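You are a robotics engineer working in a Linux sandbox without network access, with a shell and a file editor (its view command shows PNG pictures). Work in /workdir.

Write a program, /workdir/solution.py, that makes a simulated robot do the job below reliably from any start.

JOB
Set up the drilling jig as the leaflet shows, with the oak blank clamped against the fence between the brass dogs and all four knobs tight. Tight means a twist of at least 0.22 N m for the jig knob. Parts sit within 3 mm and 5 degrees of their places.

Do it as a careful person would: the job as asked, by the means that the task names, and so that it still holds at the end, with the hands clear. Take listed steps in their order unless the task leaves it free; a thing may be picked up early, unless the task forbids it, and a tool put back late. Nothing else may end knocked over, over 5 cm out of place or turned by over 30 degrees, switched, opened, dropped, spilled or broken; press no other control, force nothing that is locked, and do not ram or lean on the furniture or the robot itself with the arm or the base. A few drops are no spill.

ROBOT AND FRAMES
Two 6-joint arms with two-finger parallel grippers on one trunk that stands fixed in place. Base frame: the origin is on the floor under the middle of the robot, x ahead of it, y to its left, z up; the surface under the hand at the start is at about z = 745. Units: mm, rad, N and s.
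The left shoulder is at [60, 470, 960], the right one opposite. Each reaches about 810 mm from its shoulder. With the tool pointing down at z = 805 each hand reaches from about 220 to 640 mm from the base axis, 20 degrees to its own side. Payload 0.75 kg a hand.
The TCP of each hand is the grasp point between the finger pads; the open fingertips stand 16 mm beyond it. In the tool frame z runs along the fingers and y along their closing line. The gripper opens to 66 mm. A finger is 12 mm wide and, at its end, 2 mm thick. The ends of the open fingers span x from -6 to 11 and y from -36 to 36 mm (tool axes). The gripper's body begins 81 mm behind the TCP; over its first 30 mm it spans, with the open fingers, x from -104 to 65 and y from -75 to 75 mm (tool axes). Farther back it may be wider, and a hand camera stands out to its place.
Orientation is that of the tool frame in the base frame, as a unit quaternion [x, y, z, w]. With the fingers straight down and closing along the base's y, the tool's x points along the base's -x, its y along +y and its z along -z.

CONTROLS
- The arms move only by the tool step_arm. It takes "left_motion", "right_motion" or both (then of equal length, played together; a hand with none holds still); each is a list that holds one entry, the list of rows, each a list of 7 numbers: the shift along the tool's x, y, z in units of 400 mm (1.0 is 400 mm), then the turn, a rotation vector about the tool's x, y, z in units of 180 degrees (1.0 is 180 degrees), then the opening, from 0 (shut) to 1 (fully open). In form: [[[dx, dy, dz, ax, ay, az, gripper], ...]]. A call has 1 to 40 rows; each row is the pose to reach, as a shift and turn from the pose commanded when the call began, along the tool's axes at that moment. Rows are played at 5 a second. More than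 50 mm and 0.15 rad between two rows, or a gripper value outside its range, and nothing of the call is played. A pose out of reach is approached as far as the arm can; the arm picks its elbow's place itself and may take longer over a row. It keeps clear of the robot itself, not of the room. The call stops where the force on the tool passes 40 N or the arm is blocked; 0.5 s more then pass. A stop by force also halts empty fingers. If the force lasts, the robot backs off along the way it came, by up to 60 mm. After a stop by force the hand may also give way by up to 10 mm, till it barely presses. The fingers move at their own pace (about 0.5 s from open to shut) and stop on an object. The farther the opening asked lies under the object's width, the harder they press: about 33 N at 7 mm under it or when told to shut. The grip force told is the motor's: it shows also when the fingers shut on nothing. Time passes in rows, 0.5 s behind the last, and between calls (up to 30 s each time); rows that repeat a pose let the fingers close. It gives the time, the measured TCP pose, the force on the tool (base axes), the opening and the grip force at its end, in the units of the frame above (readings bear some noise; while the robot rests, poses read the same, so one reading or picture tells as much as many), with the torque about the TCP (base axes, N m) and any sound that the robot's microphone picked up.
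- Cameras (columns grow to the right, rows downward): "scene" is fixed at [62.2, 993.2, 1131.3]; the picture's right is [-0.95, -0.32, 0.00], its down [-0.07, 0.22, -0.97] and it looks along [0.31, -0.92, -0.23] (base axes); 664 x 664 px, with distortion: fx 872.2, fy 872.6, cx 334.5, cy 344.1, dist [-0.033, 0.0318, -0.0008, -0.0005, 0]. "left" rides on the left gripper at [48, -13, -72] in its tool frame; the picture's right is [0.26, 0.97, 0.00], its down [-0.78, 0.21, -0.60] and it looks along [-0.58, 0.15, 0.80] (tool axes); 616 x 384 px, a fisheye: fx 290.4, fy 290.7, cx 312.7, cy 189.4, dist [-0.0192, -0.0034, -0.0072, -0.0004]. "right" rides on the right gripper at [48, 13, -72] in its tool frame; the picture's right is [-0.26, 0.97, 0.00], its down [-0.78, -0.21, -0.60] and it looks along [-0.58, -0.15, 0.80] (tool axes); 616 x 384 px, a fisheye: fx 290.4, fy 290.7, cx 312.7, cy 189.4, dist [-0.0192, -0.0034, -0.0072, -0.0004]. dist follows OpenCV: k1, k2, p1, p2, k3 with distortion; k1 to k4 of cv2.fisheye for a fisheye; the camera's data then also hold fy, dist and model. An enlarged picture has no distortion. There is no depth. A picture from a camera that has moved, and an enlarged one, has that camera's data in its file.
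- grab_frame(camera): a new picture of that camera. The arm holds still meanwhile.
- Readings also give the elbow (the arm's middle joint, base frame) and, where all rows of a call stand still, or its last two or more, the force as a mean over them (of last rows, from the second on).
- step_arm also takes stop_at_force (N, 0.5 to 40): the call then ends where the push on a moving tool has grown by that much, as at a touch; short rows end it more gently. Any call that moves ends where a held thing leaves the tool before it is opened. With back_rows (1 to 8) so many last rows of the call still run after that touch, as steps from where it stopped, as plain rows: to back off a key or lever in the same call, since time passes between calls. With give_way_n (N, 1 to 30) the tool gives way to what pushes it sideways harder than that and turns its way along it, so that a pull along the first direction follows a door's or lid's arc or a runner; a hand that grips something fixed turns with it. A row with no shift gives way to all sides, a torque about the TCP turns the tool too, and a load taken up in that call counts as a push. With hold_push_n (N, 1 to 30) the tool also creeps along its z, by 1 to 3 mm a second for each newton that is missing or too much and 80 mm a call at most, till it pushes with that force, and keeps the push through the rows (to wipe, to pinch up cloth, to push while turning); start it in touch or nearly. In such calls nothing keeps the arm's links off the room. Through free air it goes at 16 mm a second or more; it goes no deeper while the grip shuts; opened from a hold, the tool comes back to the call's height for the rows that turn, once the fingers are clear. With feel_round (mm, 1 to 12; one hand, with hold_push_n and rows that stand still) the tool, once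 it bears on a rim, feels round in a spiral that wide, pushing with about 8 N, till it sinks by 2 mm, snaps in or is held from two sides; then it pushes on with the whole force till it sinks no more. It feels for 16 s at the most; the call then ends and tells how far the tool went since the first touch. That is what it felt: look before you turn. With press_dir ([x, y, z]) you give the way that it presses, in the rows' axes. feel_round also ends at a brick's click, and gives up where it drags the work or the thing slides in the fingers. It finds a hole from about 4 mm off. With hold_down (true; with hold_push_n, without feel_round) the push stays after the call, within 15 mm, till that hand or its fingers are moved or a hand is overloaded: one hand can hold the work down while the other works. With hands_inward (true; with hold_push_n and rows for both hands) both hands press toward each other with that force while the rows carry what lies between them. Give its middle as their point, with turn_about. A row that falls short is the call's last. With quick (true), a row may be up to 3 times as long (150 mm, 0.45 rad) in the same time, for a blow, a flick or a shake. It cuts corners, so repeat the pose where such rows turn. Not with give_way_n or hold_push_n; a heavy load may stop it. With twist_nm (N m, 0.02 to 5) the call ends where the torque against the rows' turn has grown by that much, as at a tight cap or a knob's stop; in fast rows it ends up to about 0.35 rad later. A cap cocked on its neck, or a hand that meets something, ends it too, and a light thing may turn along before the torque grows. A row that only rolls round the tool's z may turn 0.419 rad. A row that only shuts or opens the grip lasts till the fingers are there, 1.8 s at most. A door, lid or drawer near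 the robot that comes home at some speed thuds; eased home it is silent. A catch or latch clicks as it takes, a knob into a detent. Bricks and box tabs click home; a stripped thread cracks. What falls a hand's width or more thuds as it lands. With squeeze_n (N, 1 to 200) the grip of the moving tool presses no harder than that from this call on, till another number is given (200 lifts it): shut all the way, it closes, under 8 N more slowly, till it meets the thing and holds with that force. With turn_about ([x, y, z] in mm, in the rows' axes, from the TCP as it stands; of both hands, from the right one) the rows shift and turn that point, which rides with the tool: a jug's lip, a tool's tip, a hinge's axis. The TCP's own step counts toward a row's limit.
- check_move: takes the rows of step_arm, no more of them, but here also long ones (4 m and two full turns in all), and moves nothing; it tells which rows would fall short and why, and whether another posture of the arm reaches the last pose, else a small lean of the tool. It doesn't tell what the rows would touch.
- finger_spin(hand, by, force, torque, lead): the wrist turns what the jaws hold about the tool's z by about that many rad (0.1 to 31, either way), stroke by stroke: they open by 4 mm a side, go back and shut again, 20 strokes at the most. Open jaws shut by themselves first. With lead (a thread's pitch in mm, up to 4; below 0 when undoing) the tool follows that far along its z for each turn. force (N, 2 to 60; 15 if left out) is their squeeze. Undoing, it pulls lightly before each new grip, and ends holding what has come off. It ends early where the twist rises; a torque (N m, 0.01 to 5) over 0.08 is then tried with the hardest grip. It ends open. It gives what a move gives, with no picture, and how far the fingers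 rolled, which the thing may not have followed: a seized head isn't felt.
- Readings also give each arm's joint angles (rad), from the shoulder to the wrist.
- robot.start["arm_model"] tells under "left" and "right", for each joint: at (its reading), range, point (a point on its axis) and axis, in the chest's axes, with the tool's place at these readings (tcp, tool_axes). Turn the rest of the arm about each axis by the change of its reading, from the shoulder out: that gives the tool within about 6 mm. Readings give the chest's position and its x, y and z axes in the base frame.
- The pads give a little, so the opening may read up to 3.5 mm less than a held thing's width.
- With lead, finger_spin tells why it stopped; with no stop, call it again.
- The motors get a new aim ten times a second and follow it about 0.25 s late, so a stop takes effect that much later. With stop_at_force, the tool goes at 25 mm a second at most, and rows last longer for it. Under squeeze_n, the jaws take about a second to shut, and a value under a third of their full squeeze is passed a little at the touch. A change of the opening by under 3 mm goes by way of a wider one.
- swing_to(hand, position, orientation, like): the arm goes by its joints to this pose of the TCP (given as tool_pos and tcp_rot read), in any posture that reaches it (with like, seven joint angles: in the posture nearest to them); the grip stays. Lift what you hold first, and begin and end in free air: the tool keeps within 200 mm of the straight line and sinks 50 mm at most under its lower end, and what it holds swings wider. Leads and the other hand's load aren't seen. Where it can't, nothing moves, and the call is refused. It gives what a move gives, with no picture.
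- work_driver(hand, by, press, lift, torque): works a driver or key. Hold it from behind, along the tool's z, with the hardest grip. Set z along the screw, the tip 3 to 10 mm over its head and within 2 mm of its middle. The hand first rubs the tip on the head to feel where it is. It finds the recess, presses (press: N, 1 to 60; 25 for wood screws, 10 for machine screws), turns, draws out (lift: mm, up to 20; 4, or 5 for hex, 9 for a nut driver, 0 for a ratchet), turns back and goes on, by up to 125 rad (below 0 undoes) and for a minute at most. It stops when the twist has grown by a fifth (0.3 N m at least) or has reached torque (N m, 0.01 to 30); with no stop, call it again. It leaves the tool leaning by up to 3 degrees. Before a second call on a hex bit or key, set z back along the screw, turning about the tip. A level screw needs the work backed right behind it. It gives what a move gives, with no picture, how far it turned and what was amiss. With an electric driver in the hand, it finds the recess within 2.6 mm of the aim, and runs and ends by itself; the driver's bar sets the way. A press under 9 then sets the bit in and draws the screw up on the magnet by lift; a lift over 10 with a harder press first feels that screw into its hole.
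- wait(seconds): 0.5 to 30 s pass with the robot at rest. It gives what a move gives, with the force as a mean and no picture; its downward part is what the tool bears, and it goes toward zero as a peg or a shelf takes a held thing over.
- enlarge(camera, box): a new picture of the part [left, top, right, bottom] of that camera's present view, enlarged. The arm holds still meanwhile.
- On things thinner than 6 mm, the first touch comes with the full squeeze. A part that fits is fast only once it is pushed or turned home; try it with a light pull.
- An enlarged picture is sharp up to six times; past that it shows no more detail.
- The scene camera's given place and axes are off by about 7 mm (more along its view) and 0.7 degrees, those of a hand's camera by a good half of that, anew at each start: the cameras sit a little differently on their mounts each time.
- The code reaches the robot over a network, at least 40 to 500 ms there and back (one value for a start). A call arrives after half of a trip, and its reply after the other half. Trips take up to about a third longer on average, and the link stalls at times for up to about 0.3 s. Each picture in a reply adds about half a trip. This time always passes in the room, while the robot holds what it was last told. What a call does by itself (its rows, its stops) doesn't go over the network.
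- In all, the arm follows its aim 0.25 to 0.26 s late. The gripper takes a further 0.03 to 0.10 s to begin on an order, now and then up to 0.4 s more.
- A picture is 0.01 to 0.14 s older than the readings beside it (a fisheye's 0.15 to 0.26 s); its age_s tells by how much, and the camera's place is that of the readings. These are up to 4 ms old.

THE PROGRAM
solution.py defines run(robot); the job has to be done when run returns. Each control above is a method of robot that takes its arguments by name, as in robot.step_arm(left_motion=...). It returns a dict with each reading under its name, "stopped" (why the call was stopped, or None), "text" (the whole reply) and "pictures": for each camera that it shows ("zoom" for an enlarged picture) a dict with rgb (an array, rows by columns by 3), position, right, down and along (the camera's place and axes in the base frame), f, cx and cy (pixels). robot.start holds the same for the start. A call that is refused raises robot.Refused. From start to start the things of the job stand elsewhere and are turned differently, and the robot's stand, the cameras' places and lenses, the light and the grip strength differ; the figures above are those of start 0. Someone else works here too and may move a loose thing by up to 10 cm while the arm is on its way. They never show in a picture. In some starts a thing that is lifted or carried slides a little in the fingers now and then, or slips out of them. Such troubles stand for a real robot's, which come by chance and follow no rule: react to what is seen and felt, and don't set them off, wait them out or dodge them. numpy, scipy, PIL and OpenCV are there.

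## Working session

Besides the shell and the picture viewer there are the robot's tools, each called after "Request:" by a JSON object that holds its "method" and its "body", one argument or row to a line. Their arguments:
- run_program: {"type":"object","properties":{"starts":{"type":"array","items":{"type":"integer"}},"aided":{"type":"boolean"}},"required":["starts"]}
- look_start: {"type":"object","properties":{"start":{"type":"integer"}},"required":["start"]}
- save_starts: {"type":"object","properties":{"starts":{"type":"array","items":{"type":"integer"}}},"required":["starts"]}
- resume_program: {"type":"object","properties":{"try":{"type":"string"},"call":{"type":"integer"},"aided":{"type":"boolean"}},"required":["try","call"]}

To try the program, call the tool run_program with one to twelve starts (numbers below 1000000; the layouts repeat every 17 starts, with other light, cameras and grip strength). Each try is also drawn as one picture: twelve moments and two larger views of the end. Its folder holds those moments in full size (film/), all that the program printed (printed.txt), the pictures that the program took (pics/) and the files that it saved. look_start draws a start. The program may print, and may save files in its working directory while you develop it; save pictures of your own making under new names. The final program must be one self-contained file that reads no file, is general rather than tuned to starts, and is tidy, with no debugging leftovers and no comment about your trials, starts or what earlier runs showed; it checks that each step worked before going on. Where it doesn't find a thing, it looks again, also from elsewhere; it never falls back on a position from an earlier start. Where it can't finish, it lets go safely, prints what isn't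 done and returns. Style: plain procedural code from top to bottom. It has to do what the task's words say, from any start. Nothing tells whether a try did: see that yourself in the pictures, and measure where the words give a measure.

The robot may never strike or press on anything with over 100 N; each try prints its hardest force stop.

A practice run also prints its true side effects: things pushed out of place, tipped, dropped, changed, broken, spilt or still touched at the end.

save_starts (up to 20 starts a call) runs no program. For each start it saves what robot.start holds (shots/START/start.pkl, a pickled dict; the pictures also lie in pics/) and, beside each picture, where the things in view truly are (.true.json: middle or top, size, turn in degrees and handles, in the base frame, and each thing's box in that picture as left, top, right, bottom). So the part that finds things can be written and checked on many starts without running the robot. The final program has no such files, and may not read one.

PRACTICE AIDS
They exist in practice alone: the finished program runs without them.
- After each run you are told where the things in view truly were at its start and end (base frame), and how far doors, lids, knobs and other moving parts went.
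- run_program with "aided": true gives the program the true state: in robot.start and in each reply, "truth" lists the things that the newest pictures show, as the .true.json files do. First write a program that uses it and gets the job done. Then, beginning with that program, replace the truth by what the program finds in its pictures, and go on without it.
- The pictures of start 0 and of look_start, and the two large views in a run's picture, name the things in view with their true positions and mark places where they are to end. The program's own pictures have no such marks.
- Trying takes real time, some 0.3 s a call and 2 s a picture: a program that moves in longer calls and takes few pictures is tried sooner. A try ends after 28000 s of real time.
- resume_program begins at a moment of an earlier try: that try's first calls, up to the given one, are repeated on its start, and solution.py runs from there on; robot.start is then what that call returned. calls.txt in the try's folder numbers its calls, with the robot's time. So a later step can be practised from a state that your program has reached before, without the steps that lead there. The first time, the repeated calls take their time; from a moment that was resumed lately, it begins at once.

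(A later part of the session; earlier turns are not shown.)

```bash
cd /workdir/src; cat p7*.py p8*.py devtail.py exphead.py
```

```text
# ---------------------------------------------------------------- pushing with the fingertips

PRESS_POINTS = {'insert': [(0, 0, 18), (10, 0, 18), (-10, 0, 18), (0, 10, 18), (0, -10, 18)], 'fence': [(-95, 0, 36), (95, 0, 36)],
                'arm': [(-24, 0, 14)], 'dog': [(0, 0, 40)], 'post': [(0, 0, 45)]}


def fingertip_plan(maps, places):
    """The hand, and its pose about its shut fingertips, that reaches all these places most easily."""
    options = [(max(strain(h, shifted(G, place)) for place in places) + (abs(tilt) / 18) ** 1.5, h, G)
               for h, yaw, tilt in product(ARMS, range(0, 360, 15), TILTS) for G in [grasp_at(0, yaw * DEG, tilt * DEG, 0, 0)]]
    best = (np.inf, None, None)
    for cost, h, G in sorted(options, key=lambda option: option[0]):
        if cost < best[0]:
            best = min(best, (cost + max(crowding(maps, shifted(G, place), 0) for place in places), h, G), key=lambda option: option[0])
    if best[1] is None:
        raise GaveUp('no hand reaches there')
    return best[1:]


def press_home(part):
    """Press a part that stands proud down at its highest side; returns the hand used."""
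    top = max(apply(part['pose'], PRESS_POINTS[part['kind']]), key=lambda point: point[2])
    h, G = fingertip_plan(clearance_maps(things(part)), [top + 3 * Z])
    T, tip = shifted(G, top), inv(G)[:3, 3]
    if travel(h, shifted(T, 25 * Z), 0):
        poise(h, T, tip, 6, 5.0)
        line_up(h, T, tip, 1.0, 0.1)
        r = dab(h, T, tip, 0.022)
        print('  pressed', h, gap(T, true_pose(h))[:3], r[h + '_ft_force'])  # dev
        withdraw(h)
    return h


def push_to_fence(part, home):
    """Push the blank across the plate until it bears on the fence; returns the hand used."""
    plate = WORLD['plate']['pose']
    back = (inv(plate) @ part['pose'])[0, 3] - 25
    first, last = apply(plate, [[back - 12, 0, 37], [home[0, 3] - 25, 0, 37]])
    h, G = fingertip_plan(clearance_maps(things(part)), [first, last])
    tips = apply(G, fingers(0))
    ahead = plate[:3, 0]
    bulge = (tips[tips[:, 2] < 12] @ ahead).max()
    start = shifted(G, first + (4 - bulge) * ahead)
    if travel(h, shifted(start, 35 * Z), 0):
        move_to(h, start, 6.0)
        r = move_to(h, shifted(G, last + (7 - bulge) * ahead), 3.0, free=False)
        print('  pushed', h, 'tilt %.0f' % np.degrees(np.arccos(-G[2, 2])), apply(inv(plate), apply(true_pose(h) @ inv(G), bulge * ahead)), WORLD['robot'].log[-1]['r'][h + '_ft_force'])  # dev
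        move_to(h, shifted(true_pose(h), -9 * ahead), 5.0, free=False)
        move_to(h, shifted(true_pose(h), 60 * Z), 13.0, opening=0)
        set_fingers(h, FULL_OPENING)
    return h


# ---------------------------------------------------------------- knobs

PITCH, LOBE = 1.25, np.pi / 3
KNOB_OPENING, KNOB_SQUEEZE, KNOB_TWIST, TRIAL_TURN = 58.0, 12.0, 0.34, 0.21


def arc(h, K, G, start, end, step=0.39):
    """Joint targets that turn the hand, at G on a knob, round the knob's axis in K."""
    count = int(abs(end - start) / min(step, 0.39 if G[2, 2] < -0.99999999 else 0.135)) + 1
    targets = [joints_near(h, K @ spin(start + (end - start) * (k + 1) / count) @ G) for k in range(count)]
    return [q for q in targets if q is not None] or [ARMS[h]['q']]


def start_thread(h, seat_of):
    """Set the knob on its stud and turn it a little; it has caught the thread when it cannot be lifted."""
    part = ARMS[h]['held']
    for attempt in range(3):
        if attempt:
            shoulder(h, -0.015, 3.0)
            poise(h, seat_of(True) @ inv(part['grip']), part['grip'][:3, 3], 10, 15.0)
        if not find_way_in(h, seat_of, 0, 1.2, 0, 1.8):
            return False
        seat = seat_of(False)
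        drive(h, arc(h, shifted(held_pose(h), -3 * Z), inv(part['grip']), 0, -FIRST_TURN), 40.0, free=False)
        low = height_over(h, seat)
        print('  turned', gap(seat, held_pose(h)) * [1, 1, 1, 57, 57, 57], WORLD['robot'].log[-1]['r'][h + '_ft_force'])  # dev
        shoulder(h, -0.014)
        print('  pulled', gap(seat, held_pose(h)) * [1, 1, 1, 57, 57, 57], WORLD['robot'].log[-1]['r'][h + '_ft_force'])  # dev
        if holding(h) and height_over(h, seat) < low + 3:
            return True
    return False


def stroke_plan(part):
    """The hand and grasp that turn a knob farthest at a time, and the knob's headings between which they can."""
    maps, options = clearance_maps(things(part)), []
    K, step = pose(part['pose'][:3, 3]), 5 * DEG
    for h, grasp in product(ARMS, GRASPS['knob']):
        poses = [K @ spin(k * step) @ grasp['pose'] for k in range(72)]
        joints = [joints_for(h, T, 0.05) if strain(h, T) < np.inf else None for T in poses]
        free = [q is not None and q[2] > 0.62 and crowding(maps, shifted(T, -7 * Z), KNOB_OPENING) < 2 for q, T in zip(joints, poses)]
        run = 0
        for k in range(1, 144):
            here, before = k % 72, (k - 1) % 72
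            run = run + 1 if free[here] and free[before] and np.abs(joints[here] - joints[before]).max() < 0.3 else 0
            if run * step > LOBE / 2:
                options.append((4.5 / (run * step) + 0.4 * grasp['cost'], h, grasp['pose'], (k - run) * step, k * step))
    if not options:
        raise GaveUp('no hand can turn the knob')
    return min(options, key=lambda option: option[0])[1:]


def stroke(h, K, G, start, end, step, **options):
    """Shut the fingers on the knob and turn it; returns the heading reached and whether the turn was stopped,
    and the twist that the knob then withstands."""
    arm = ARMS[h]
    commands = lead(h, arm['q'], arc(h, K, G, start, end, step), np.inf)[0]
    reply = send(h, [arm['q'] + arm['lag'][:, 0]] * 5 + commands + commands[-1:], 0, squeeze_n=KNOB_SQUEEZE, **options)
    middle, along = (start + end) / 2, true_pose(h)[:3, 2]
    reached = middle + wrap(heading(true_pose(h) @ inv(G)) - middle)
    print('  stroke %.0f of %.0f' % (np.degrees(start - reached), np.degrees(start - end)), gap(K @ spin(reached), true_pose(h) @ inv(G))[:5] * [1, 1, 1, 57, 57], 'w', arm['width'], reply[h + '_finger_force'], 'tq %.2f' % (np.dot(reply[h + '_torque'], along) / along[2]), 'F', reply[h + '_ft_force'], reply['time_s'])  # dev
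    return reached, bool(reply['stopped']), np.dot(reply[h + '_torque'], along) / along[2] * (31 < arm['width'] < 43)


def swing_back(h, K, G, start, end):
    """Open the fingers and carry them round the knob."""
    arm = ARMS[h]
    commands = lead(h, arm['q'], arc(h, K, G, start, end), np.inf)[0]
    send(h, [arm['q'] + arm['lag'][:, 0]] * 2 * (arm['opening'] == 0) + commands, KNOB_OPENING)


def see_knob(h, part):
    """The knob's place and heading as seen from between the open fingers, or None."""
    found = see_at(part, part['home'], look(h), (0, -2.5), 2.0)
    if not found['sure']:
        return None
    part['home'] = pose([*part['home'][:2, 3], found['pose'][2, 3]], rot(heading(found['pose']) * Z))
    move_plate(WORLD['plate']['pose'])
    return pose(found['world'][:3, 3]), heading(found['world'])


def tighten(part, home):
    """Screw a started knob down in strokes until the twist rises. Short trial strokes follow, in which the
    fingers' light squeeze limits the twist. It is tight when it sits on its seat and withstands enough twist."""
    h, G, low, high = stroke_plan(part)
    print('tighten', h, 'tilt %.0f window %.0f' % (np.degrees(np.arccos(-G[2, 2])), np.degrees(high - low)), 'call', WORLD['robot'].n)  # dev
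    K, angle = pose(part['pose'][:3, 3]), high
    if not travel(h, shifted(K @ spin(angle) @ G, 35 * Z), KNOB_OPENING):
        return False
    seen, tight, turned = see_knob(h, part), False, 0.0
    stiff = part['home'][2, 3] - home[2, 3] < 1.5
    if seen:
        move_to(h, seen[0] @ spin(angle) @ G, 7.0)
    while seen and not tight and turned < 55:
        (K, phase), above = seen, part['home'][2, 3] - home[2, 3]
        if stiff:
            start = high - (high - phase) % LOBE if (high - phase) % LOBE < high - low else high
            swing_back(h, K, G, angle, start)
            angle, _, twist_felt = stroke(h, K, G, start, start - TRIAL_TURN, 0.07)
            stiff, turned = twist_felt > KNOB_TWIST / 2, turned + 1
        else:
            twist_felt = 0.0
            for _ in range(int(np.clip((above - 1) / PITCH * 2 * np.pi / (high - low), 1 + (high - low < 3), 4))):
                swing_back(h, K, G, angle, high)
                angle, stiff, _ = stroke(h, K, G, high, low, 0.39 if above > 2.5 else 0.2, twist_nm=0.2)
                K, turned = shifted(K, -(high - angle) / (2 * np.pi) * PITCH * Z), turned + max(high - angle, 0.5)
                if stiff:
                    break
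        set_fingers(h, KNOB_OPENING, 2)
        seen = see_knob(h, part)
        seated = bool(seen) and part['home'][2, 3] - home[2, 3] < 2
        tight = seated and twist_felt > KNOB_TWIST
        stiff = seated and (stiff or abs(wrap(seen[1] - angle, LOBE)) > 0.15)
        print('   above %.1f' % (part['home'][2, 3] - home[2, 3]), seen and 'slip %.0f' % np.degrees(wrap(seen[1] - angle, LOBE)), 'turned %.1f' % turned, 'stiff' * int(stiff), 'TIGHT' * int(tight))  # dev
    set_fingers(h, KNOB_OPENING, 1, squeeze_n=200)
    withdraw(h)
    overview(h)
    return tight


# ---------------------------------------------------------------- the job

# the leaflet's steps in order: part, its name, and its place (mm) and heading (degrees) on the plate
STEPS = [('insert', 'square insert', (29, 0, 12), 0), ('fence', 'fence', (70, 0, 30), 90)] + [
    (kind, f'{side} {name}'.strip(), (x, sign * y, z), yaw)
    for kind, name, (x, y, z), yaw in [('washer', 'fence washer', (70, 120, 66), 0), ('knob', 'fence knob', (70, 120, 68), 0),
                                       ('dog', 'brass dog', (30, 90.2, 10), 0), ('blank', 'oak blank', (31, 0, 30), 90),
                                       ('post', 'heel post', (-70, 55, 12), 0), ('arm', 'clamp arm', (-22, 55, 48), 0),
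                                       ('washer', 'clamp washer', (-22, 55, 62), 0), ('knob', 'clamp knob', (-22, 55, 64), 0)]
    for side, sign in ([('left', 1), ('right', -1)] if y else [('', 0)])]


def find_plate(views):
    """Find the plate in the first pictures, or else from other places high over the table."""
    places = [('right', -250, 0.2), ('right', -60, 0.3), ('right', -450, 0.2), ('left', 100, 0.3), ('left', 300, 0.2)]
    while views or places:
        if not views:
            h, y, tilt = places.pop(0)
            travel(h, hand_pose([360, y, 1000], 0, tilt))
            views.append(look(h))
        view = views.pop(0)
        found = search_plate(view)
        if found:
            WORLD['plate']['pose'] = found['pose']
            add_sighting(view, found)
            solve_errors()
            return view['hand']
    raise GaveUp('the plate is not to be seen')


def get_bearings(robot):
    """Find the plate, calibrate both arms on it and find the loose parts."""
    WORLD.update(plate=new_part('plate'), mat=np.array([[200.0, -800], [750, 800]]), refuted=[])
    PARTS.extend(new_part(kind) for kind, count in STOCK.items() for _ in range(count))
    views = [make_view(h, robot.start['pictures'][h]) for h in ('right', 'left')]
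    for h, arm in ARMS.items():
        resync(h, arm['command'])
    first = find_plate(views)
    WORLD['mat'] = WORLD['plate']['pose'][:2, 3] + [-50, 0] + np.array([-MAT_HALF, MAT_HALF])
    close = [view for h in sorted(ARMS, key=lambda h: h != first) for view in calibrate(h, 9)]
    views = first_survey()
    for view in close + views:
        aim_view(view)
    for h in ARMS:
        learn_tint(h, [view for view in close + views if view['hand'] == h])
    measure_mat(views)
    bounds = WORLD['mat'] + [[-90], [90]]
    if not locate(STOCK, views, bounds, 0.6):
        views += second_survey()
        locate(STOCK, views, bounds, 0.53)
    add_strips()
    WORLD['log'] += [('survey', view, 'plate', WORLD['plate'].copy()) for view in close + views]  # dev


def next_plan(kind, home):
    """The best plan to bring a loose part of a kind to a home, or None. Parts on that home's side come first."""
    plate = WORLD['plate']['pose']
    goal = plate @ shifted(home, FITS[kind]['free'])
    loose = [part for part in PARTS if part['kind'] == kind and part['pose'] is not None and part['home'] is None]
    best, plans = np.inf, [None]
    for aside, part in sorted(((abs(p['pose'][1, 3] - plate[1, 3] - 2.5 * home[1, 3]) / 250, p) for p in loose), key=lambda option: option[0]):
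        if aside + EASY / 2 < best:
            plan = plan_for(part, goal)
            if plan['cost'] + aside < best:
                best = plan['cost'] + aside
                plans.append(plan)
    return plans[-1]


def put_back(h):
    """Lift the held part clear and return it to where it was taken from."""
    part = ARMS[h]['held']
    move_to(h, shifted(true_pose(h), 40 * Z), 6.0, free=False)
    if holding(h):
        set_down(h, part['last'], part['last'])
    else:
        lose(part, held_pose(h))


def settle(h, part, home):
    """Check a part that was let go at its seat, and push or press it the rest of the way; says whether it is home."""
    kind = part['kind']
    home = min(variants(kind, home), key=lambda V: length(gap(WORLD['plate']['pose'] @ V, part['pose'])[3:]))
    place = shifted(home, np.array(FITS[kind]['free']) * [1, 1, 0] + 7.5 * Z * (kind == 'knob'))
    for attempt in range(4):
        found = check_at(h, part, place, (0,) if kind in ('knob', 'washer') else (0, 5, 10), 3.0 if kind == 'blank' else 0.7)
        if found is None:
            lose(part, part['pose'])
            return False
        part['pose'] = WORLD['plate']['pose'] @ found
        miss = gap(home, found)
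        proud = kind in PRESS_POINTS and apply(found, PRESS_POINTS[kind])[:, 2].max() - apply(home, PRESS_POINTS[kind])[:, 2].max()
        if kind == 'blank' and miss[2] < 3 and miss[0] < -1.5 and attempt < 3:
            h, place = push_to_fence(part, home), home
        elif proud > 1.3 + 0.5 * attempt and length(miss[:2]) < 4 and attempt < 3:
            h, place = press_home(part), pose([*found[:2, 3], home[2, 3]], home[:3, :3])
        else:
            break
    if length(miss[:2]) > 3 or miss[2] > {'knob': 12, 'washer': 6}.get(kind, 3):
        return False
    part['home'] = pose([*home[:2, 3], found[2, 3]], rot(heading(found) * Z)) if kind == 'knob' else home
    move_plate(WORLD['plate']['pose'])
    return True


def install(kind, home):
    """Bring one part of a kind to its home on the plate, trying again whenever a step fails; returns the part."""
    for _ in range(10):
        for part in missing(kind):
            if 'last' in part:
                look_for(kind, part.pop('last'))
        plan = next_plan(kind, home)
        if plan is None:
            if missing(kind) and look_for(kind):
                continue
            raise GaveUp('it is not to be seen, or no hand can take it to its place')
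        h, part = plan['hand'], plan['part']
        print('==', kind, home[:3, 3], h, 'cost %.1f' % plan['cost'], 'staged' * ('lands' in plan), 'call', WORLD['robot'].n, WORLD['robot'].log[-1]['r'].get('time_s'))  # dev
        if not pick(plan):
            continue
        if 'lands' in plan:
            set_down(h, plan['target'], plan['lands'])
            part['staged'] += 1
            part['failed'].remove(plan['key'])
        elif not put_in(plan):
            put_back(h)
        else:
            let_go(h)
            if part['pose'] is not None and settle(h, part, home):
                if kind == 'fence':
                    overview(h)
                return part
    raise GaveUp('it did not go in')


def do_step(kind, home):
    """Put a part in; a knob is also screwed tight, and put on anew if it has come off."""
    part = None
    for _ in range(5):
        part = part or install(kind, home)
        if kind != 'knob' or tighten(part, home):
            return
        if check_at('right', part, part['home'], (0, 3, -3)) is None:
            lose(part, part['pose'])
            part = None
    raise GaveUp('it did not come tight')


def run(robot):
    begin(robot)
    WORLD['log'] = Log()  # dev
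    steps = list(STEPS)
    try:
        get_bearings(robot)
        while steps:
            keep_state(len(STEPS) - len(steps))  # dev
            kind, _, place, yaw = steps[0]
            do_step(kind, pose(place, rot(yaw * DEG * Z)))
            steps.pop(0)
        print('The jig is set up.')
    except (GaveUp, robot.Refused) as reason:
        print(f'Stopped at the {steps[0][1]}: {reason}. Not done: {", ".join(step[1] for step in steps)}.')
    for h, arm in ARMS.items():
        if arm['held']:
            put_back(h)
        park(h)


import contextlib, pickle, time, traceback
np.set_printoptions(suppress=True, linewidth=220, precision=1)
class Budget(Exception): pass
class Proxy:
    def __init__(s,robot,n=0): s.r=robot; s.start=robot.start; s.Refused=robot.Refused; s.n=n; s.log=[]; s.limit=n+200
    def __getattr__(s,name):
        f=getattr(s.r,name)
        def g(**kw):
            if s.n>s.limit: s.limit+=60; raise Budget()
            t=time.time(); before={h:a['command'].copy() for h,a in ARMS.items()}; r=f(**kw); s.n+=1
            s.log.append(dict(before=before,kw=kw,n=s.n,name=name,dt=time.time()-t,rows=len((kw.get('left_motion') or kw.get('right_motion') or [[]])[0]),r={k:v for k,v in r.items() if k!='pictures'}) if name!='grab_frame' else dict(s.log[-1] if s.log else dict(r={}),n=s.n,name=name,rows=0,before=before,dt=time.time()-t))
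            odd=' | '.join(l for l in r['text'].split('\n') if not l.startswith(('left','right','chest','time'))) if name=='step_arm' else ''
            if r.get('stopped') or odd: print('#',s.n,'STOPPED' if r.get('stopped') else 'NOTE',r.get('stopped'),odd[:200])
            return r
        return g
def keep_state(k):
    W={a:b for a,b in WORLD.items() if a not in('robot','log')}; pickle.dump((WORLD['robot'].n,W,ARMS,PARTS),open(f'state{k}.pkl','wb')); dump()
def dump():
    pickle.dump(list(WORLD.get('log',[])),open('views.pkl','wb')); pickle.dump(WORLD['robot'].log,open('calls.pkl','wb'))
class Log(list):
    def append(s,e):
        t,v,k,f=e
        if 'packed' not in v: v['packed']=dict(v,rgb=cv2.imencode('.jpg',v['rgb'],[cv2.IMWRITE_JPEG_QUALITY,97,cv2.IMWRITE_JPEG_SAMPLING_FACTOR,cv2.IMWRITE_JPEG_SAMPLING_FACTOR_444])[1],clear=np.packbits(v['clear']),open=np.packbits(v['open']),call=WORLD['robot'].n) if 'rgb' in v else {}
        list.append(s,(t,v['packed'],k,dict(f,others=things())))
    def __iadd__(s,L):
        for e in L: s.append(e)
        return s
job=run
import os
START=int(os.getcwd().split('start')[-1]) if 'start' in os.getcwd() else -1
SKIP={}; BUDGET=150; FAILS=[]; MAXFAIL=2
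real_step=do_step
def do_step(kind,home):
    k=[i for i,s in enumerate(STEPS) if s[0]==kind and length(home[:3,3]-s[2])<1][0]; rb=WORLD['robot']
    if k in SKIP.get(START,()): return
    rb.limit=rb.n+BUDGET+110*(kind=='knob')
    try: real_step(kind,home)
    except (Budget,GaveUp) as e:
        print('STEP FAILED',k,kind,repr(e)); FAILS.append(k); rb.limit=rb.n+80
        if len(FAILS)>=MAXFAIL: raise GaveUp('dev abort')
        for h,arm in ARMS.items():
            if arm['held']: put_back(h)
            elif not arm['parked']: set_fingers(h,max(arm['width'],arm['opening'])+10,squeeze_n=200); withdraw(h)
    rb.limit=rb.n+80
def run(robot):
    t0=time.time(); rb=Proxy(robot)
    with open('out.txt','w',buffering=1) as f, contextlib.redirect_stdout(f):
        try: job(rb)
        except Exception: traceback.print_exc(file=f)
        dump(); print('fails',FAILS,'calls',rb.n,'real %d'%(time.time()-t0))
    print(''.join(open('out.txt').readlines()[-2:])[:300])

def load_state(path):
    n,W,A,P=pickle.load(open(path,'rb')); rb=WORLD['robot']; WORLD.update(W); ARMS.clear(); ARMS.update(A); PARTS[:]=P; rb.n=n; WORLD['log']=Log(); note(rb.start)
def of(kind): return [p for p in PARTS if p['kind']==kind]
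def extra(r): return ' | '.join(l for l in r['text'].split('\n') if not l.startswith(('left','right','chest','time')))
def step_home(k): return STEPS[k][0],pose(STEPS[k][2],rot(STEPS[k][3]*DEG*Z))
def truth_near(h,name,T,tag):
    r=WORLD['robot'].grab_frame(camera=h); v=make_view(h,r['pictures'][h]); L=r['truth']; L=L if isinstance(L,list) else L.get('things',L)
    pl=[t for t in L if 'plate' in t['name']]
    c=[t for t in L if name in t['name']]
    if c:
        t=min(c,key=lambda t:length(np.array(t['centre'])-T)); print('TRUTH',tag,'mine',T,'true',t['centre'],t['foot_top_z'],'tilt',t['tilt'],'diff',np.array(t['centre'])-T,'plate',pl and pl[0]['centre'],WORLD['plate']['pose'][:3,3],'tool',true_pose(h)[:3,3])
    else: print('TRUTH',tag,'not seen')
    WORLD['log'].append((tag,v,'plate',WORLD['plate'].copy())); return v
def job(robot):
    WORLD.clear(); WORLD['robot']=robot; body(robot)
```

```bash
cd /workdir/runs; ls | tail -12; grep -n -E "^(tighten|  stroke|   above|  overview|#)" 023_start16/out.txt | cut -c1-190 | head -150
```

```text
021_start1
021_start13
021_start2
021_start5
021_start9
022_start9
023_start0
023_start1
023_start13
023_start16
023_start2
023_start5
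56:  overview [-0.6  1.2  0.   0.1  0.1 -0.1] match 0.98 good 239
161:tighten left tilt 45 window 95 call 353
164:  stroke 95 of 95 [-2.  -1.4 -3.1  0.7 -0.2] w 34.9 11.7 tq 0.03 F [-7.9, 3.2, 1.4] 722.0
165:  stroke 96 of 95 [-3.7  2.2 -9.2  1.1  0.6] w 39.7 12.6 tq -0.09 F [-10.9, 5.7, 0.0] 730.8
166:  stroke 96 of 95 [-4.3 -2.3 -5.   0.6  0.1] w 34.7 12.9 tq -0.03 F [-9.6, 4.1, 0.4] 740.0
167:  stroke 96 of 95 [-5.2 -3.5 -2.4  0.5  0.3] w 35.8 10.3 tq 0.10 F [-9.8, 5.2, 1.7] 748.8
170:   above 6.6 slip 6 turned 6.7  
171:  stroke 95 of 95 [-1.6  0.1 -3.6  0.6 -0.2] w 40.5 10.4 tq -0.02 F [-7.8, 2.7, 0.6] 758.6
172:  stroke 95 of 95 [-2.2  0.5 -3.7  0.7  0.1] w 35.1 11.7 tq 0.11 F [-6.6, 3.6, 2.2] 767.7
173:  stroke 96 of 95 [-2.9  0.1 -4.2  0.8  0.1] w 39.4 11.8 tq -0.04 F [-8.1, 4.1, 0.6] 776.3
174:  stroke 96 of 95 [-3.5 -1.4 -3.   0.7 -0. ] w 34.8 12.1 tq -0.10 F [-10.2, 4.6, 2.1] 785.0
177:   above 4.6 slip 0 turned 13.3  
178:  stroke 95 of 95 [-0.5  1.4 -4.3  0.5 -0.3] w 39.8 12.7 tq 0.03 F [-6.5, 2.6, 0.0] 795.1
179:  stroke 95 of 95 [-1.1  0.2 -4.2  0.7 -0.2] w 34.8 12.2 tq -0.01 F [-8.5, 4.5, 0.6] 804.3
180:  stroke 95 of 95 [-1.7  0.5 -4.2  0.6  0. ] w 40.1 12.0 tq -0.05 F [-4.4, 0.4, 0.1] 813.2
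181:  stroke 96 of 95 [-4.   0.2 -4.2  0.8  0.1] w 35.0 11.8 tq 0.01 F [-9.7, 5.0, 0.8] 822.3
184:   above 4.4 slip 0 turned 20.0  
185:  stroke 95 of 95 [-1.   0.9 -2.7  0.6 -0.2] w 40.1 12.4 tq 0.15 F [-7.7, 4.8, 2.8] 832.0
186:  stroke 96 of 95 [-2.4 -0.4 -2.9  0.5  0. ] w 35.0 11.8 tq -0.02 F [-8.6, 4.1, 2.6] 841.1
187:  stroke 95 of 95 [-3.   0.2 -3.8  0.6  0.2] w 39.2 11.1 tq 0.07 F [-10.4, 5.8, 1.9] 849.7
188:  stroke 96 of 95 [-4.6 -0.6 -5.8  0.8 -0. ] w 35.3 10.5 tq 0.12 F [-9.4, 4.3, 0.4] 858.6
191:   above 2.4 slip 1 turned 26.7  
192:  stroke 95 of 95 [-1.8  1.6 -4.4  0.8 -0.1] w 39.6 12.4 tq -0.06 F [-7.4, 4.3, 0.3] 868.8
193:  stroke 96 of 95 [-2.4 -0.4 -2.4  0.6  0.1] w 35.0 12.2 tq -0.09 F [-9.1, 5.0, 2.6] 877.8
194:  stroke 96 of 95 [-3.1  0.9 -4.1  0.7  0.2] w 39.5 11.6 tq -0.01 F [-10.1, 5.5, 1.0] 886.9
195:  stroke 96 of 95 [-3.9 -2.  -3.2  0.5  0.4] w 34.9 9.9 tq 0.04 F [-9.9, 5.2, 1.9] 895.9
198:   above 0.9 slip -0 turned 33.3  
199:  stroke 95 of 95 [-0.6  1.2 -2.3  0.5  0. ] w 39.7 11.0 tq -0.05 F [-6.5, 2.6, 0.2] 906.5
200:  stroke 95 of 95 [-1.6 -0.1 -2.1  0.5  0.1] w 35.0 10.1 tq 0.12 F [-6.5, 2.7, 2.4] 915.1
203:   above 1.0 slip 1 turned 36.6  
204:  stroke 95 of 95 [-0.7  0.5 -2.   0.4 -0.1] w 40.1 10.0 tq -0.02 F [-6.8, 1.7, 0.7] 924.9
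205:# 416 STOPPED stopped in row 11 (left hand): the torque grew by the amount asked; the commanded pose is now the measured one stopped in row 11 (left hand): the torque grew by the amount 
206:  stroke 33 of 95 [-0.6  0.7 -2.9  0.5  0.3] w 34.7 12.8 tq -0.17 F [-0.4, 1.9, 0.5] 932.6
209:   above 0.9 slip 2 turned 38.9 stiff 
210:  stroke 12 of 12 [ 2.2 -0.2 -0.9  0.1  0.1] w 35.8 11.3 tq 0.11 F [2.9, -4.7, -2.7] 938.6
213:   above 1.0 slip 7 turned 39.9  
214:# 425 STOPPED stopped in row 13 (left hand): the torque grew by the amount asked; the commanded pose is now the measured one stopped in row 13 (left hand): the torque grew by the amount 
215:  stroke 44 of 95 [ 0.6 -0.1 -1.5  1.1 -0.5] w 35.2 9.3 tq 0.26 F [-0.9, 0.6, -0.4] 945.7
218:   above 0.9 slip 3 turned 40.7 stiff 
219:  stroke 12 of 12 [-0.6 -0.2 -2.3  0.1  0.2] w 37.0 13.4 tq 0.07 F [-1.0, 0.6, 2.0] 952.1
222:   above 1.1 slip 5 turned 41.7  
223:# 434 STOPPED stopped in row 8 (left hand): the torque grew by the amount asked; the commanded pose is now the measured one stopped in row 8 (left hand): the torque grew by the amount as
224:  stroke 3 of 95 [-4.8 -2.9 -2.3  0.1  0.3] w 38.0 8.0 tq 0.01 F [-3.8, 4.2, 0.5] 957.9
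227:   above 0.8 slip 15 turned 42.2 stiff 
228:  stroke 12 of 12 [ 0.5  1.7 -0.5 -0.1  0.3] w 38.1 13.5 tq 0.24 F [-4.1, 2.5, 3.8] 965.4
231:   above -0.2 slip 12 turned 43.2 stiff 
232:  stroke 12 of 12 [-0.6  0.5 -0.5  0.1  0.4] w 37.1 13.9 tq 0.28 F [-6.9, 4.8, 3.5] 971.1
235:   above 0.7 slip 8 turned 44.2 stiff 
236:  stroke 12 of 12 [-1.2  0.5  0.5 -0.2  0.5] w 38.2 12.7 tq 0.40 F [-7.0, 4.4, 5.1] 976.8
239:   above 1.0 slip 11 turned 45.2 stiff TIGHT
240:  overview [-0.6  0.5 -0.   0.   0.   0.1] match 0.96 good 204
252:tighten right tilt 22 window 130 call 473
256:  stroke 130 of 130 [ 1.3 -0.8 -0.7  0.5 -0.1] w 39.9 9.4 tq 0.05 F [-5.8, -4.2, 0.3] 1033.8
257:  stroke 130 of 130 [ 0.5 -0.9 -4.   0.4  0.3] w 40.1 12.2 tq 0.06 F [-6.3, -5.0, 0.2] 1043.7
258:  stroke 130 of 130 [ 1.3 -1.8 -3.3  0.1  0.2] w 39.0 12.8 tq 0.01 F [-5.5, -6.0, 0.1] 1053.6
259:  stroke 130 of 130 [ 0.6 -2.8 -4.6  0.2  0.4] w 34.6 12.6 tq 0.11 F [-2.8, -2.4, 0.0] 1064.6
262:   above 5.2 slip 1 turned 9.1  
263:  stroke 130 of 130 [-0.1 -0.3 -3.8  0.2  0.2] w 34.8 12.9 tq -0.01 F [-6.7, -6.5, -0.1] 1077.2
264:  stroke 130 of 130 [ 0.5 -1.4 -4.6  0.2  0.2] w 34.9 12.6 tq 0.01 F [-5.9, -5.2, 0.2] 1087.1
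265:  stroke 131 of 130 [-0.  -2.7 -4.1 -0.1  0.5] w 35.0 12.5 tq -0.03 F [-9.0, -7.6, -0.9] 1098.2
266:  stroke 130 of 130 [ 0.6 -3.1 -3.8  0.2  0.5] w 34.5 12.1 tq 0.04 F [-7.4, -6.7, -0.3] 1108.1
269:   above 3.5 slip -1 turned 18.2  
270:  stroke 130 of 130 [ 0.2 -1.4 -3.5  0.   0.3] w 34.8 12.4 tq -0.03 F [-7.6, -7.1, -0.4] 1119.2
271:  stroke 131 of 130 [ 0.8 -2.3 -3.1  0.   0.3] w 34.9 11.5 tq 0.00 F [-7.9, -7.0, -0.2] 1129.6
272:  stroke 130 of 130 [ 0.7 -3.5 -4.1  0.1  0.4] w 34.8 10.2 tq 0.04 F [-8.0, -6.9, 0.5] 1140.2
273:  stroke 130 of 130 [-0.  -4.6 -6.  -0.2  0.7] w 34.7 11.6 tq 0.07 F [-7.9, -7.4, -0.1] 1152.7
276:   above 1.9 slip -0 turned 27.3  
277:  stroke 130 of 130 [ 1.  -1.2 -3.4  0.   0.4] w 34.9 12.4 tq -0.06 F [-7.3, -6.4, 0.4] 1164.5
278:  stroke 130 of 130 [ 1.3 -1.9 -2.6  0.1  0. ] w 34.9 12.7 tq 0.17 F [-3.2, -5.0, 0.0] 1175.6
282:   above 1.0 slip -0 turned 31.8  
283:  stroke 130 of 130 [-0.1 -0.4 -4.1  0.4  0.3] w 34.9 12.2 tq 0.00 F [-5.6, -5.1, -0.8] 1188.3
284:  stroke 130 of 130 [-0.3 -1.4 -4.4  0.   0.6] w 34.6 11.0 tq 0.01 F [-7.7, -6.3, 0.2] 1199.4
287:   above 0.2 slip -0 turned 36.4  
288:  stroke 130 of 130 [-0.6 -0.8 -5.5  0.   0.6] w 34.8 11.7 tq -0.00 F [-9.2, -7.1, 0.2] 1212.8
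289:# 522 STOPPED stopped in row 14 (right hand): the torque grew by the amount asked; the commanded pose is now the measured one stopped in row 14 (right hand): the torque grew by the amoun
290:  stroke 60 of 130 [ 0.9 -0.1 -3.8 -0.1  0. ] w 34.7 12.1 tq -0.26 F [-0.8, -0.6, 0.7] 1221.7
293:   above -0.1 slip -0 turned 39.7 stiff 
294:  stroke 11 of 12 [ 0.3 -1.2 -4.1 -0.4  0.2] w 36.3 12.4 tq 0.43 F [-1.9, -1.2, -0.1] 1227.8
297:   above -0.0 slip 6 turned 40.7 stiff TIGHT
298:  overview [-0.1 -0.2  0.5  0.   0.1 -0.1] match 0.94 good 195
448:tighten right tilt 30 window 125 call 863
452:  stroke 125 of 125 [-0.9 -0.3 -6.1 -0.   1.1] w 35.0 11.1 tq 0.01 F [-5.8, -10.1, -0.1] 1856.6
453:  stroke 126 of 125 [ 0.8 -0.8 -2.9  0.3  0.6] w 34.9 12.4 tq -0.02 F [-5.9, -9.7, -0.2] 1866.4
454:  stroke 125 of 125 [-0.9 -0.4 -3.5  0.   0.8] w 34.8 12.0 tq -0.00 F [-6.8, -10.5, 0.0] 1876.6
455:  stroke 125 of 125 [-1.  -0.2 -4.7  0.4  0.9] w 34.8 11.1 tq -0.06 F [-5.5, -9.7, 0.2] 1886.5
458:   above 5.3 slip -1 turned 8.7  
459:  stroke 125 of 125 [-0.6 -0.2 -2.7  0.2  0.5] w 34.4 10.9 tq -0.08 F [-5.4, -10.7, 0.6] 1897.5
460:  stroke 125 of 125 [-0.5 -0.3 -4.4  0.3  0.9] w 34.7 12.0 tq -0.02 F [-5.9, -10.1, -0.4] 1908.5
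461:  stroke 125 of 125 [-1.9 -0.1 -3.9  0.1  0.6] w 34.5 10.8 tq -0.03 F [-6.9, -9.4, 0.4] 1919.1
462:  stroke 125 of 125 [-0.8 -0.  -2.9  0.2  0.5] w 34.8 10.9 tq -0.01 F [-7.3, -10.4, 0.3] 1929.4
465:   above 3.8 slip -2 turned 17.5  
466:  stroke 125 of 125 [ 0.9 -0.7 -1.2  0.3  0.5] w 34.8 12.6 tq 0.09 F [-5.7, -9.6, 0.5] 1941.2
467:  stroke 125 of 125 [ 0.8 -0.7 -5.4  0.2  0.5] w 34.9 11.9 tq -0.01 F [-4.9, -9.1, -0.3] 1951.0
468:  stroke 125 of 125 [-1.5 -0.2 -4.9  0.1  0.6] w 34.6 12.6 tq -0.03 F [-6.4, -10.0, -0.4] 1963.3
469:  stroke 125 of 125 [-0.3 -0.5 -2.3  0.1  0.6] w 34.6 11.7 tq 0.01 F [-8.2, -10.7, 0.0] 1973.2
472:   above 1.9 slip -1 turned 26.2  
473:  stroke 125 of 125 [-1.2 -0.2 -4.   0.3  0.8] w 34.9 11.6 tq -0.07 F [-6.6, -10.1, -0.5] 1984.5
474:  stroke 125 of 125 [-0.8 -0.5 -3.9  0.1  0.8] w 35.0 12.1 tq -0.09 F [-6.7, -10.6, 0.3] 1995.2
477:   above 1.1 slip -0 turned 30.6  
478:  stroke 125 of 125 [-0.5 -0.1 -4.7  0.2  0.6] w 34.4 12.8 tq -0.06 F [-4.7, -8.5, -0.2] 2006.7
479:  stroke 125 of 125 [-0.2 -0.2 -2.7  0.1  0.5] w 35.1 11.5 tq 0.01 F [-3.8, -7.5, -0.7] 2016.6
482:   above 0.5 slip -1 turned 35.0  
483:  stroke 125 of 125 [ 1.1 -0.9 -3.6  0.3  0.5] w 34.7 11.7 tq 0.06 F [-4.6, -8.5, 1.1] 2027.6
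484:# 913 STOPPED stopped in row 20 (right hand): the torque grew by the amount asked; the commanded pose is now the measured one stopped in row 20 (right hand): the torque grew by the amoun
485:  stroke 103 of 125 [ 0.5 -0.8 -4.4 -0.1  0.4] w 35.0 12.1 tq -0.21 F [4.2, 5.7, 3.0] 2037.8
488:   above -0.3 slip -0 turned 39.0 stiff 
489:  stroke 12 of 12 [ 1.1 -0.3  0.3  0.1 -0.3] w 36.7 11.3 tq 0.36 F [7.2, 5.4, -0.4] 2045.0
493:   above -0.5 slip 7 turned 40.0 stiff TIGHT
494:  overview [ 0.4  0.1  0.5 -0.1 -0.   0.1] match 1.00 good 61
507:tighten right tilt 0 window 335 call 947
511:  stroke 335 of 335 [ 0.4  0.5  0.5  0.2 -0.1] w 34.6 12.2 tq 0.10 F [-0.6, 0.4, -2.5] 2110.5
512:  stroke 335 of 335 [ 1.1  1.6  3.8  0.5 -0.5] w 39.6 10.0 tq 0.08 F [-4.8, -4.2, -0.1] 2122.8
513:  stroke 335 of 335 [ 2.4  2.7  2.5  0.6 -0.8] w 34.8 11.0 tq 0.08 F [4.3, 2.5, -0.2] 2133.8
514:  stroke 335 of 335 [ 2.7  3.3  1.4  0.7 -0.8] w 39.0 11.5 tq 0.08 F [1.0, 0.8, 0.3] 2144.8
518:   above 2.0 slip 29 turned 23.4  
519:  stroke 335 of 335 [ 2.2  2.2  2.8  0.5 -0.6] w 34.9 12.9 tq 0.12 F [1.6, 1.0, -2.6] 2161.2
523:   above 0.9 slip -0 turned 29.2  
524:  stroke 335 of 335 [ 1.5  2.   4.2  0.5 -0.5] w 38.6 11.3 tq 0.08 F [-2.7, -2.6, -0.9] 2177.3
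528:   above -0.2 slip 21 turned 35.1 stiff 
529:  stroke 12 of 12 [ 2.6 -0.1  2.6  0.2 -0.2] w 35.0 9.9 tq 0.08 F [4.0, 2.7, 3.3] 2186.1
533:   above -0.3 slip 1 turned 36.1  
534:# 975 STOPPED stopped in row 22 (right hand): the torque grew by the amount asked; the commanded pose is now the measured one stopped in row 22 (right hand): the torque grew by the amoun
535:  stroke 161 of 335 [ 0.5 -0.5  0.9  0.1 -0. ] w 35.2 10.8 tq -0.33 F [-3.2, -2.1, 0.5] 2196.3
538:   above -0.4 slip -1 turned 38.9 stiff 
539:  stroke 11 of 12 [ 0.8 -0.3  1.9  0.1 -0.1] w 35.5 10.5 tq 0.40 F [-2.6, -2.2, -3.5] 2204.2
543:   above -0.6 slip 4 turned 39.9 stiff TIGHT
544:  overview [ 0.1  0.3  0.2 -0.1 -0.   0. ] match 1.00 good 51
```

```bash
cd /workdir/runs; grep -n -E "^(tighten|  stroke|   above|  overview|#|STEP|==)" 023_start13/out.txt | cut -c1-150 | sed -n 1,140p
```

```text
27:== insert [29.  0. 12.] left cost 3.2 staged call 78 156.7
32:== insert [29.  0. 12.] right cost 1.1  call 92 187.8
47:== fence [70.  0. 30.] right cost 3.7  call 124 248.7
67:  overview [ 1.   0.5  0.1  0.1 -0.  -0. ] match 0.91 good 192
69:== dog [30.  90.2 10. ] left cost 0.6  call 164 329.2
79:== dog [ 30.  -90.2  10. ] left cost 2.6 staged call 189 374.5
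85:== dog [ 30.  -90.2  10. ] right cost 0.4  call 205 407.0
97:== blank [31.  0. 30.] right cost 2.3  call 232 460.6
116:STEP FAILED 8 blank GaveUp('it is not to be seen, or no hand can take it to its place')
117:== post [-70.  55.  12.] left cost 0.1  call 276 546.6
133:== post [-70. -55.  12.] left cost 1.5  call 304 598.1
145:== arm [-22.  55.  48.] right cost 1.2  call 323 635.2
156:== arm [-22. -55.  48.] right cost 0.7  call 348 685.1
171:== washer [-22.  55.  62.] left cost 1.5  call 373 738.0
181:== washer [-22. -55.  62.] right cost 1.1  call 398 785.5
190:== knob [-22.  55.  64.] left cost 0.4  call 420 823.4
200:tighten left tilt 8 window 150 call 442
203:  stroke 151 of 150 [-4.1 -6.6  0.7 -0.4  0. ] w 35.0 9.8 tq 0.13 F [-1.6, 0.3, -0.3] 878.1
204:  stroke 150 of 150 [-4.8 -7.6  3.  -0.4 -0.2] w 34.9 9.6 tq 0.08 F [-7.2, 4.9, -0.5] 891.2
205:  stroke 150 of 150 [-1.2 -2.6  4.4  0.  -0. ] w 40.1 9.8 tq 0.10 F [-11.5, 11.3, 1.6] 904.3
206:  stroke 150 of 150 [-1.6 -3.   0.2 -0.1  0.1] w 34.9 9.6 tq 0.13 F [-10.5, 10.1, -0.1] 917.4
210:   above 4.7 slip 3 turned 10.5  
211:  stroke 150 of 150 [-0.2 -1.2  2.3 -0.2 -0.4] w 40.1 9.7 tq 0.12 F [-8.6, 8.5, -0.3] 931.8
212:  stroke 150 of 150 [-1.3 -3.1  3.2 -0.2  0. ] w 34.9 10.3 tq 0.10 F [-10.3, 10.6, 0.6] 945.5
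213:  stroke 150 of 150 [-0.8 -2.5  4.1 -0.1 -0.3] w 40.2 9.4 tq 0.12 F [-10.3, 10.7, 1.1] 959.4
214:# 463 STOPPED stopped in row 8 (left hand): the torque grew by the amount asked; the commanded pose is now the measured one stopped in row 8 (left
215:  stroke 3 of 150 [2.9 1.  4.6 0.4 0.3] w 35.5 2.9 tq -0.10 F [-9.0, 11.5, -0.5] 967.1
218:   above 3.0 slip -3 turned 18.8  
219:  stroke 150 of 150 [-1.5 -2.7 -0.2  0.   0. ] w 34.7 10.0 tq 0.11 F [-9.1, 9.5, 0.3] 977.3
220:  stroke 150 of 150 [-1.5 -2.9  3.  -0.1 -0.1] w 40.3 9.7 tq 0.14 F [-10.3, 9.0, -0.8] 990.4
221:  stroke 150 of 150 [-2.9 -4.8  1.1 -0.2 -0.2] w 35.1 9.8 tq 0.09 F [-9.4, 8.4, -0.7] 1002.8
224:   above 1.6 slip 1 turned 26.7  
225:  stroke 150 of 150 [-3.2 -6.8  3.5 -0.4 -0.2] w 36.8 9.6 tq 0.05 F [-9.9, 7.7, 0.3] 1016.8
226:  stroke 150 of 150 [-0.3 -1.4  0.3  0.3 -0.2] w 34.9 9.4 tq 0.09 F [-10.0, 9.3, 0.2] 1030.9
230:   above 0.5 slip -0 turned 32.0  
231:  stroke 150 of 150 [-1.2 -3.2  2.7 -0.3 -0.1] w 40.4 9.5 tq 0.09 F [-10.4, 10.0, 0.2] 1045.9
232:# 484 STOPPED stopped in row 6 (left hand): the torque grew by the amount asked; the commanded pose is now the measured one stopped in row 6 (left
233:  stroke 1 of 150 [2.9 1.1 7.1 0.4 0.1] w 34.9 0.4 tq -0.08 F [-5.5, 7.9, -2.3] 1053.5
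236:   above -0.2 slip -2 turned 35.1 stiff 
237:  stroke 12 of 12 [ 3.3  0.1 -0.1 -0.3 -0.1] w 35.0 10.2 tq 0.01 F [0.1, -0.1, 0.2] 1060.5
240:   above -0.1 slip 1 turned 36.1  
241:  stroke 150 of 150 [-0.8 -2.2  0.5 -0.1  0.1] w 35.7 12.9 tq 0.43 F [-10.8, 8.9, -0.8] 1071.8
242:# 495 STOPPED stopped in row 19 (left hand): the held thing left the tool; the commanded pose is now the measured one stopped in row 19 (left hand
243:  stroke 91 of 150 [  8.  -18.1  11.2  -3.1  -2.4] w 5.2 0.0 tq -0.03 F [2.4, -2.5, 0.5] 1084.5
247:   above -0.6 slip 4 turned 40.3 stiff 
248:  stroke 11 of 12 [ 6.7 -0.9  4.4 -0.8 -0.5] w 36.7 10.5 tq 0.30 F [5.7, -6.1, 2.1] 1092.8
251:   above -0.6 slip 11 turned 41.3 stiff 
252:  stroke 11 of 12 [ 7.5 -0.9  3.7 -0.5 -0.6] w 36.8 11.0 tq 0.35 F [5.9, -7.1, 0.2] 1098.5
255:   above -0.6 slip 11 turned 42.3 stiff TIGHT
256:  overview [-0.  -0.2  0.3  0.   0.1  0.1] match 0.84 good 59
258:== knob [-22. -55.  64.] right cost 0.1  call 511 1106.4
268:tighten right tilt 0 window 335 call 534
272:  stroke 334 of 335 [-0.1  0.7 -0.4  0.1 -0.1] w 35.1 9.9 tq 0.13 F [-2.0, -1.6, -1.7] 1168.7
273:  stroke 334 of 335 [ 0.8  2.8  1.6  0.5 -0.5] w 39.6 9.6 tq 0.09 F [0.1, 0.2, 0.7] 1180.8
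274:  stroke 335 of 335 [ 0.4  1.6  0.6  0.3 -0.2] w 35.0 9.6 tq 0.07 F [0.2, 0.6, -2.6] 1192.3
275:  stroke 334 of 335 [ 0.6  2.6  0.6  0.6 -0.5] w 39.9 9.6 tq 0.10 F [2.2, 2.0, -4.0] 1204.1
279:   above 1.9 slip 25 turned 23.3 stiff 
280:  stroke 12 of 12 [ 0.2  1.2  2.1  0.1 -0.1] w 35.4 10.0 tq 0.08 F [-2.4, -1.5, 0.3] 1213.5
284:   above 2.0 slip 3 turned 24.3  
285:  stroke 334 of 335 [ 2.1  4.8  0.6  0.8 -0.6] w 35.1 9.9 tq 0.14 F [5.2, 5.7, -0.3] 1229.5
289:   above 0.8 slip 1 turned 30.2  
290:  stroke 334 of 335 [ 0.4  2.9 -0.1  0.5 -0.5] w 39.7 10.0 tq 0.13 F [2.5, 2.1, -4.2] 1245.1
294:   above -0.3 slip 26 turned 36.0 stiff 
295:  stroke 12 of 12 [ 0.9  1.6 -0.   0.3 -0.3] w 35.5 9.7 tq 0.11 F [-0.6, -2.2, 0.6] 1254.3
299:   above -0.4 slip 2 turned 37.0  
300:# 566 STOPPED stopped in row 31 (right hand): the torque grew by the amount asked; the commanded pose is now the measured one stopped in row 31 (r
301:  stroke 254 of 335 [-11.8  10.1  -0.6   0.5   0.6] w 33.9 12.1 tq -0.45 F [1.2, 2.0, 3.8] 1267.0
304:   above -1.0 slip 2 turned 41.4 stiff 
305:  stroke 11 of 12 [-3.2  0.  -2.4  0.   0. ] w 37.4 13.5 tq 0.53 F [-0.3, -0.8, 0.2] 1276.5
309:   above -0.8 slip 11 turned 42.4 stiff TIGHT
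310:  overview [-0.2  0.7  0.  -0.  -0.1 -0.1] match 1.00 good 38
```

```bash
cd /workdir/runs; ls 023_start13 023_start13/film 023_start13/pics | head -60; ls -la /workdir | head -30; tail -5 023_start13/calls.txt; cat 023_start13/printed.txt
```

```text
023_start13:
calls.pkl
calls.txt
film
film.png
out.txt
pics
printed.txt
solution.py
state0.pkl
state1.pkl
state10.pkl
state11.pkl
state12.pkl
state13.pkl
state14.pkl
state15.pkl
state16.pkl
state2.pkl
state3.pkl
state4.pkl
state5.pkl
state6.pkl
state7.pkl
state8.pkl
state9.pkl
views.pkl

023_start13/film:
00_0s.png
01_47s.png
02_95s.png
03_165s.png
04_230s.png
05_320s.png
06_444s.png
07_611s.png
08_796s.png
09_983s.png
10_1157s.png
11_1299s.png

023_start13/pics:
000_left.json
000_left.png
000_right.json
000_right.png
000_scene.json
000_scene.png
006_right.json
006_right.png
008_right.json
008_right.png
011_right.json
011_right.png
013_right.json
013_right.png
016_right.json
016_right.png
019_right.json
total 132
drwxr-xr-x  9 agent agent  4096 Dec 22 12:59 .
drwxr-xr-x 22 root  root   4096 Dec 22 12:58 ..
drwxr-xr-x  4 agent agent  4096 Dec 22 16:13 dev
drwxr-xr-x  2 agent agent  4096 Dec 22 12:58 pics
drwxr-xr-x 54 agent agent  4096 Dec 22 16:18 runs
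drwxr-xr-x 19 agent agent  4096 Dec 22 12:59 shots
-rw-r--r--  1 agent agent 95231 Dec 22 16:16 solution.py
drwxr-xr-x  2 agent agent  4096 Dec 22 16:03 src
drwxr-xr-x  3 agent agent  4096 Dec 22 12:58 start0
drwxr-xr-x  2 agent agent  4096 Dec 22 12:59 v
577 1291.5 s step_arm
578 1292.9 s step_arm
579 1293.3 s grab_frame
580 1294.7 s step_arm
581 1298.4 s step_arm
The jig is set up.
fails [8] calls 581 real 1992
```

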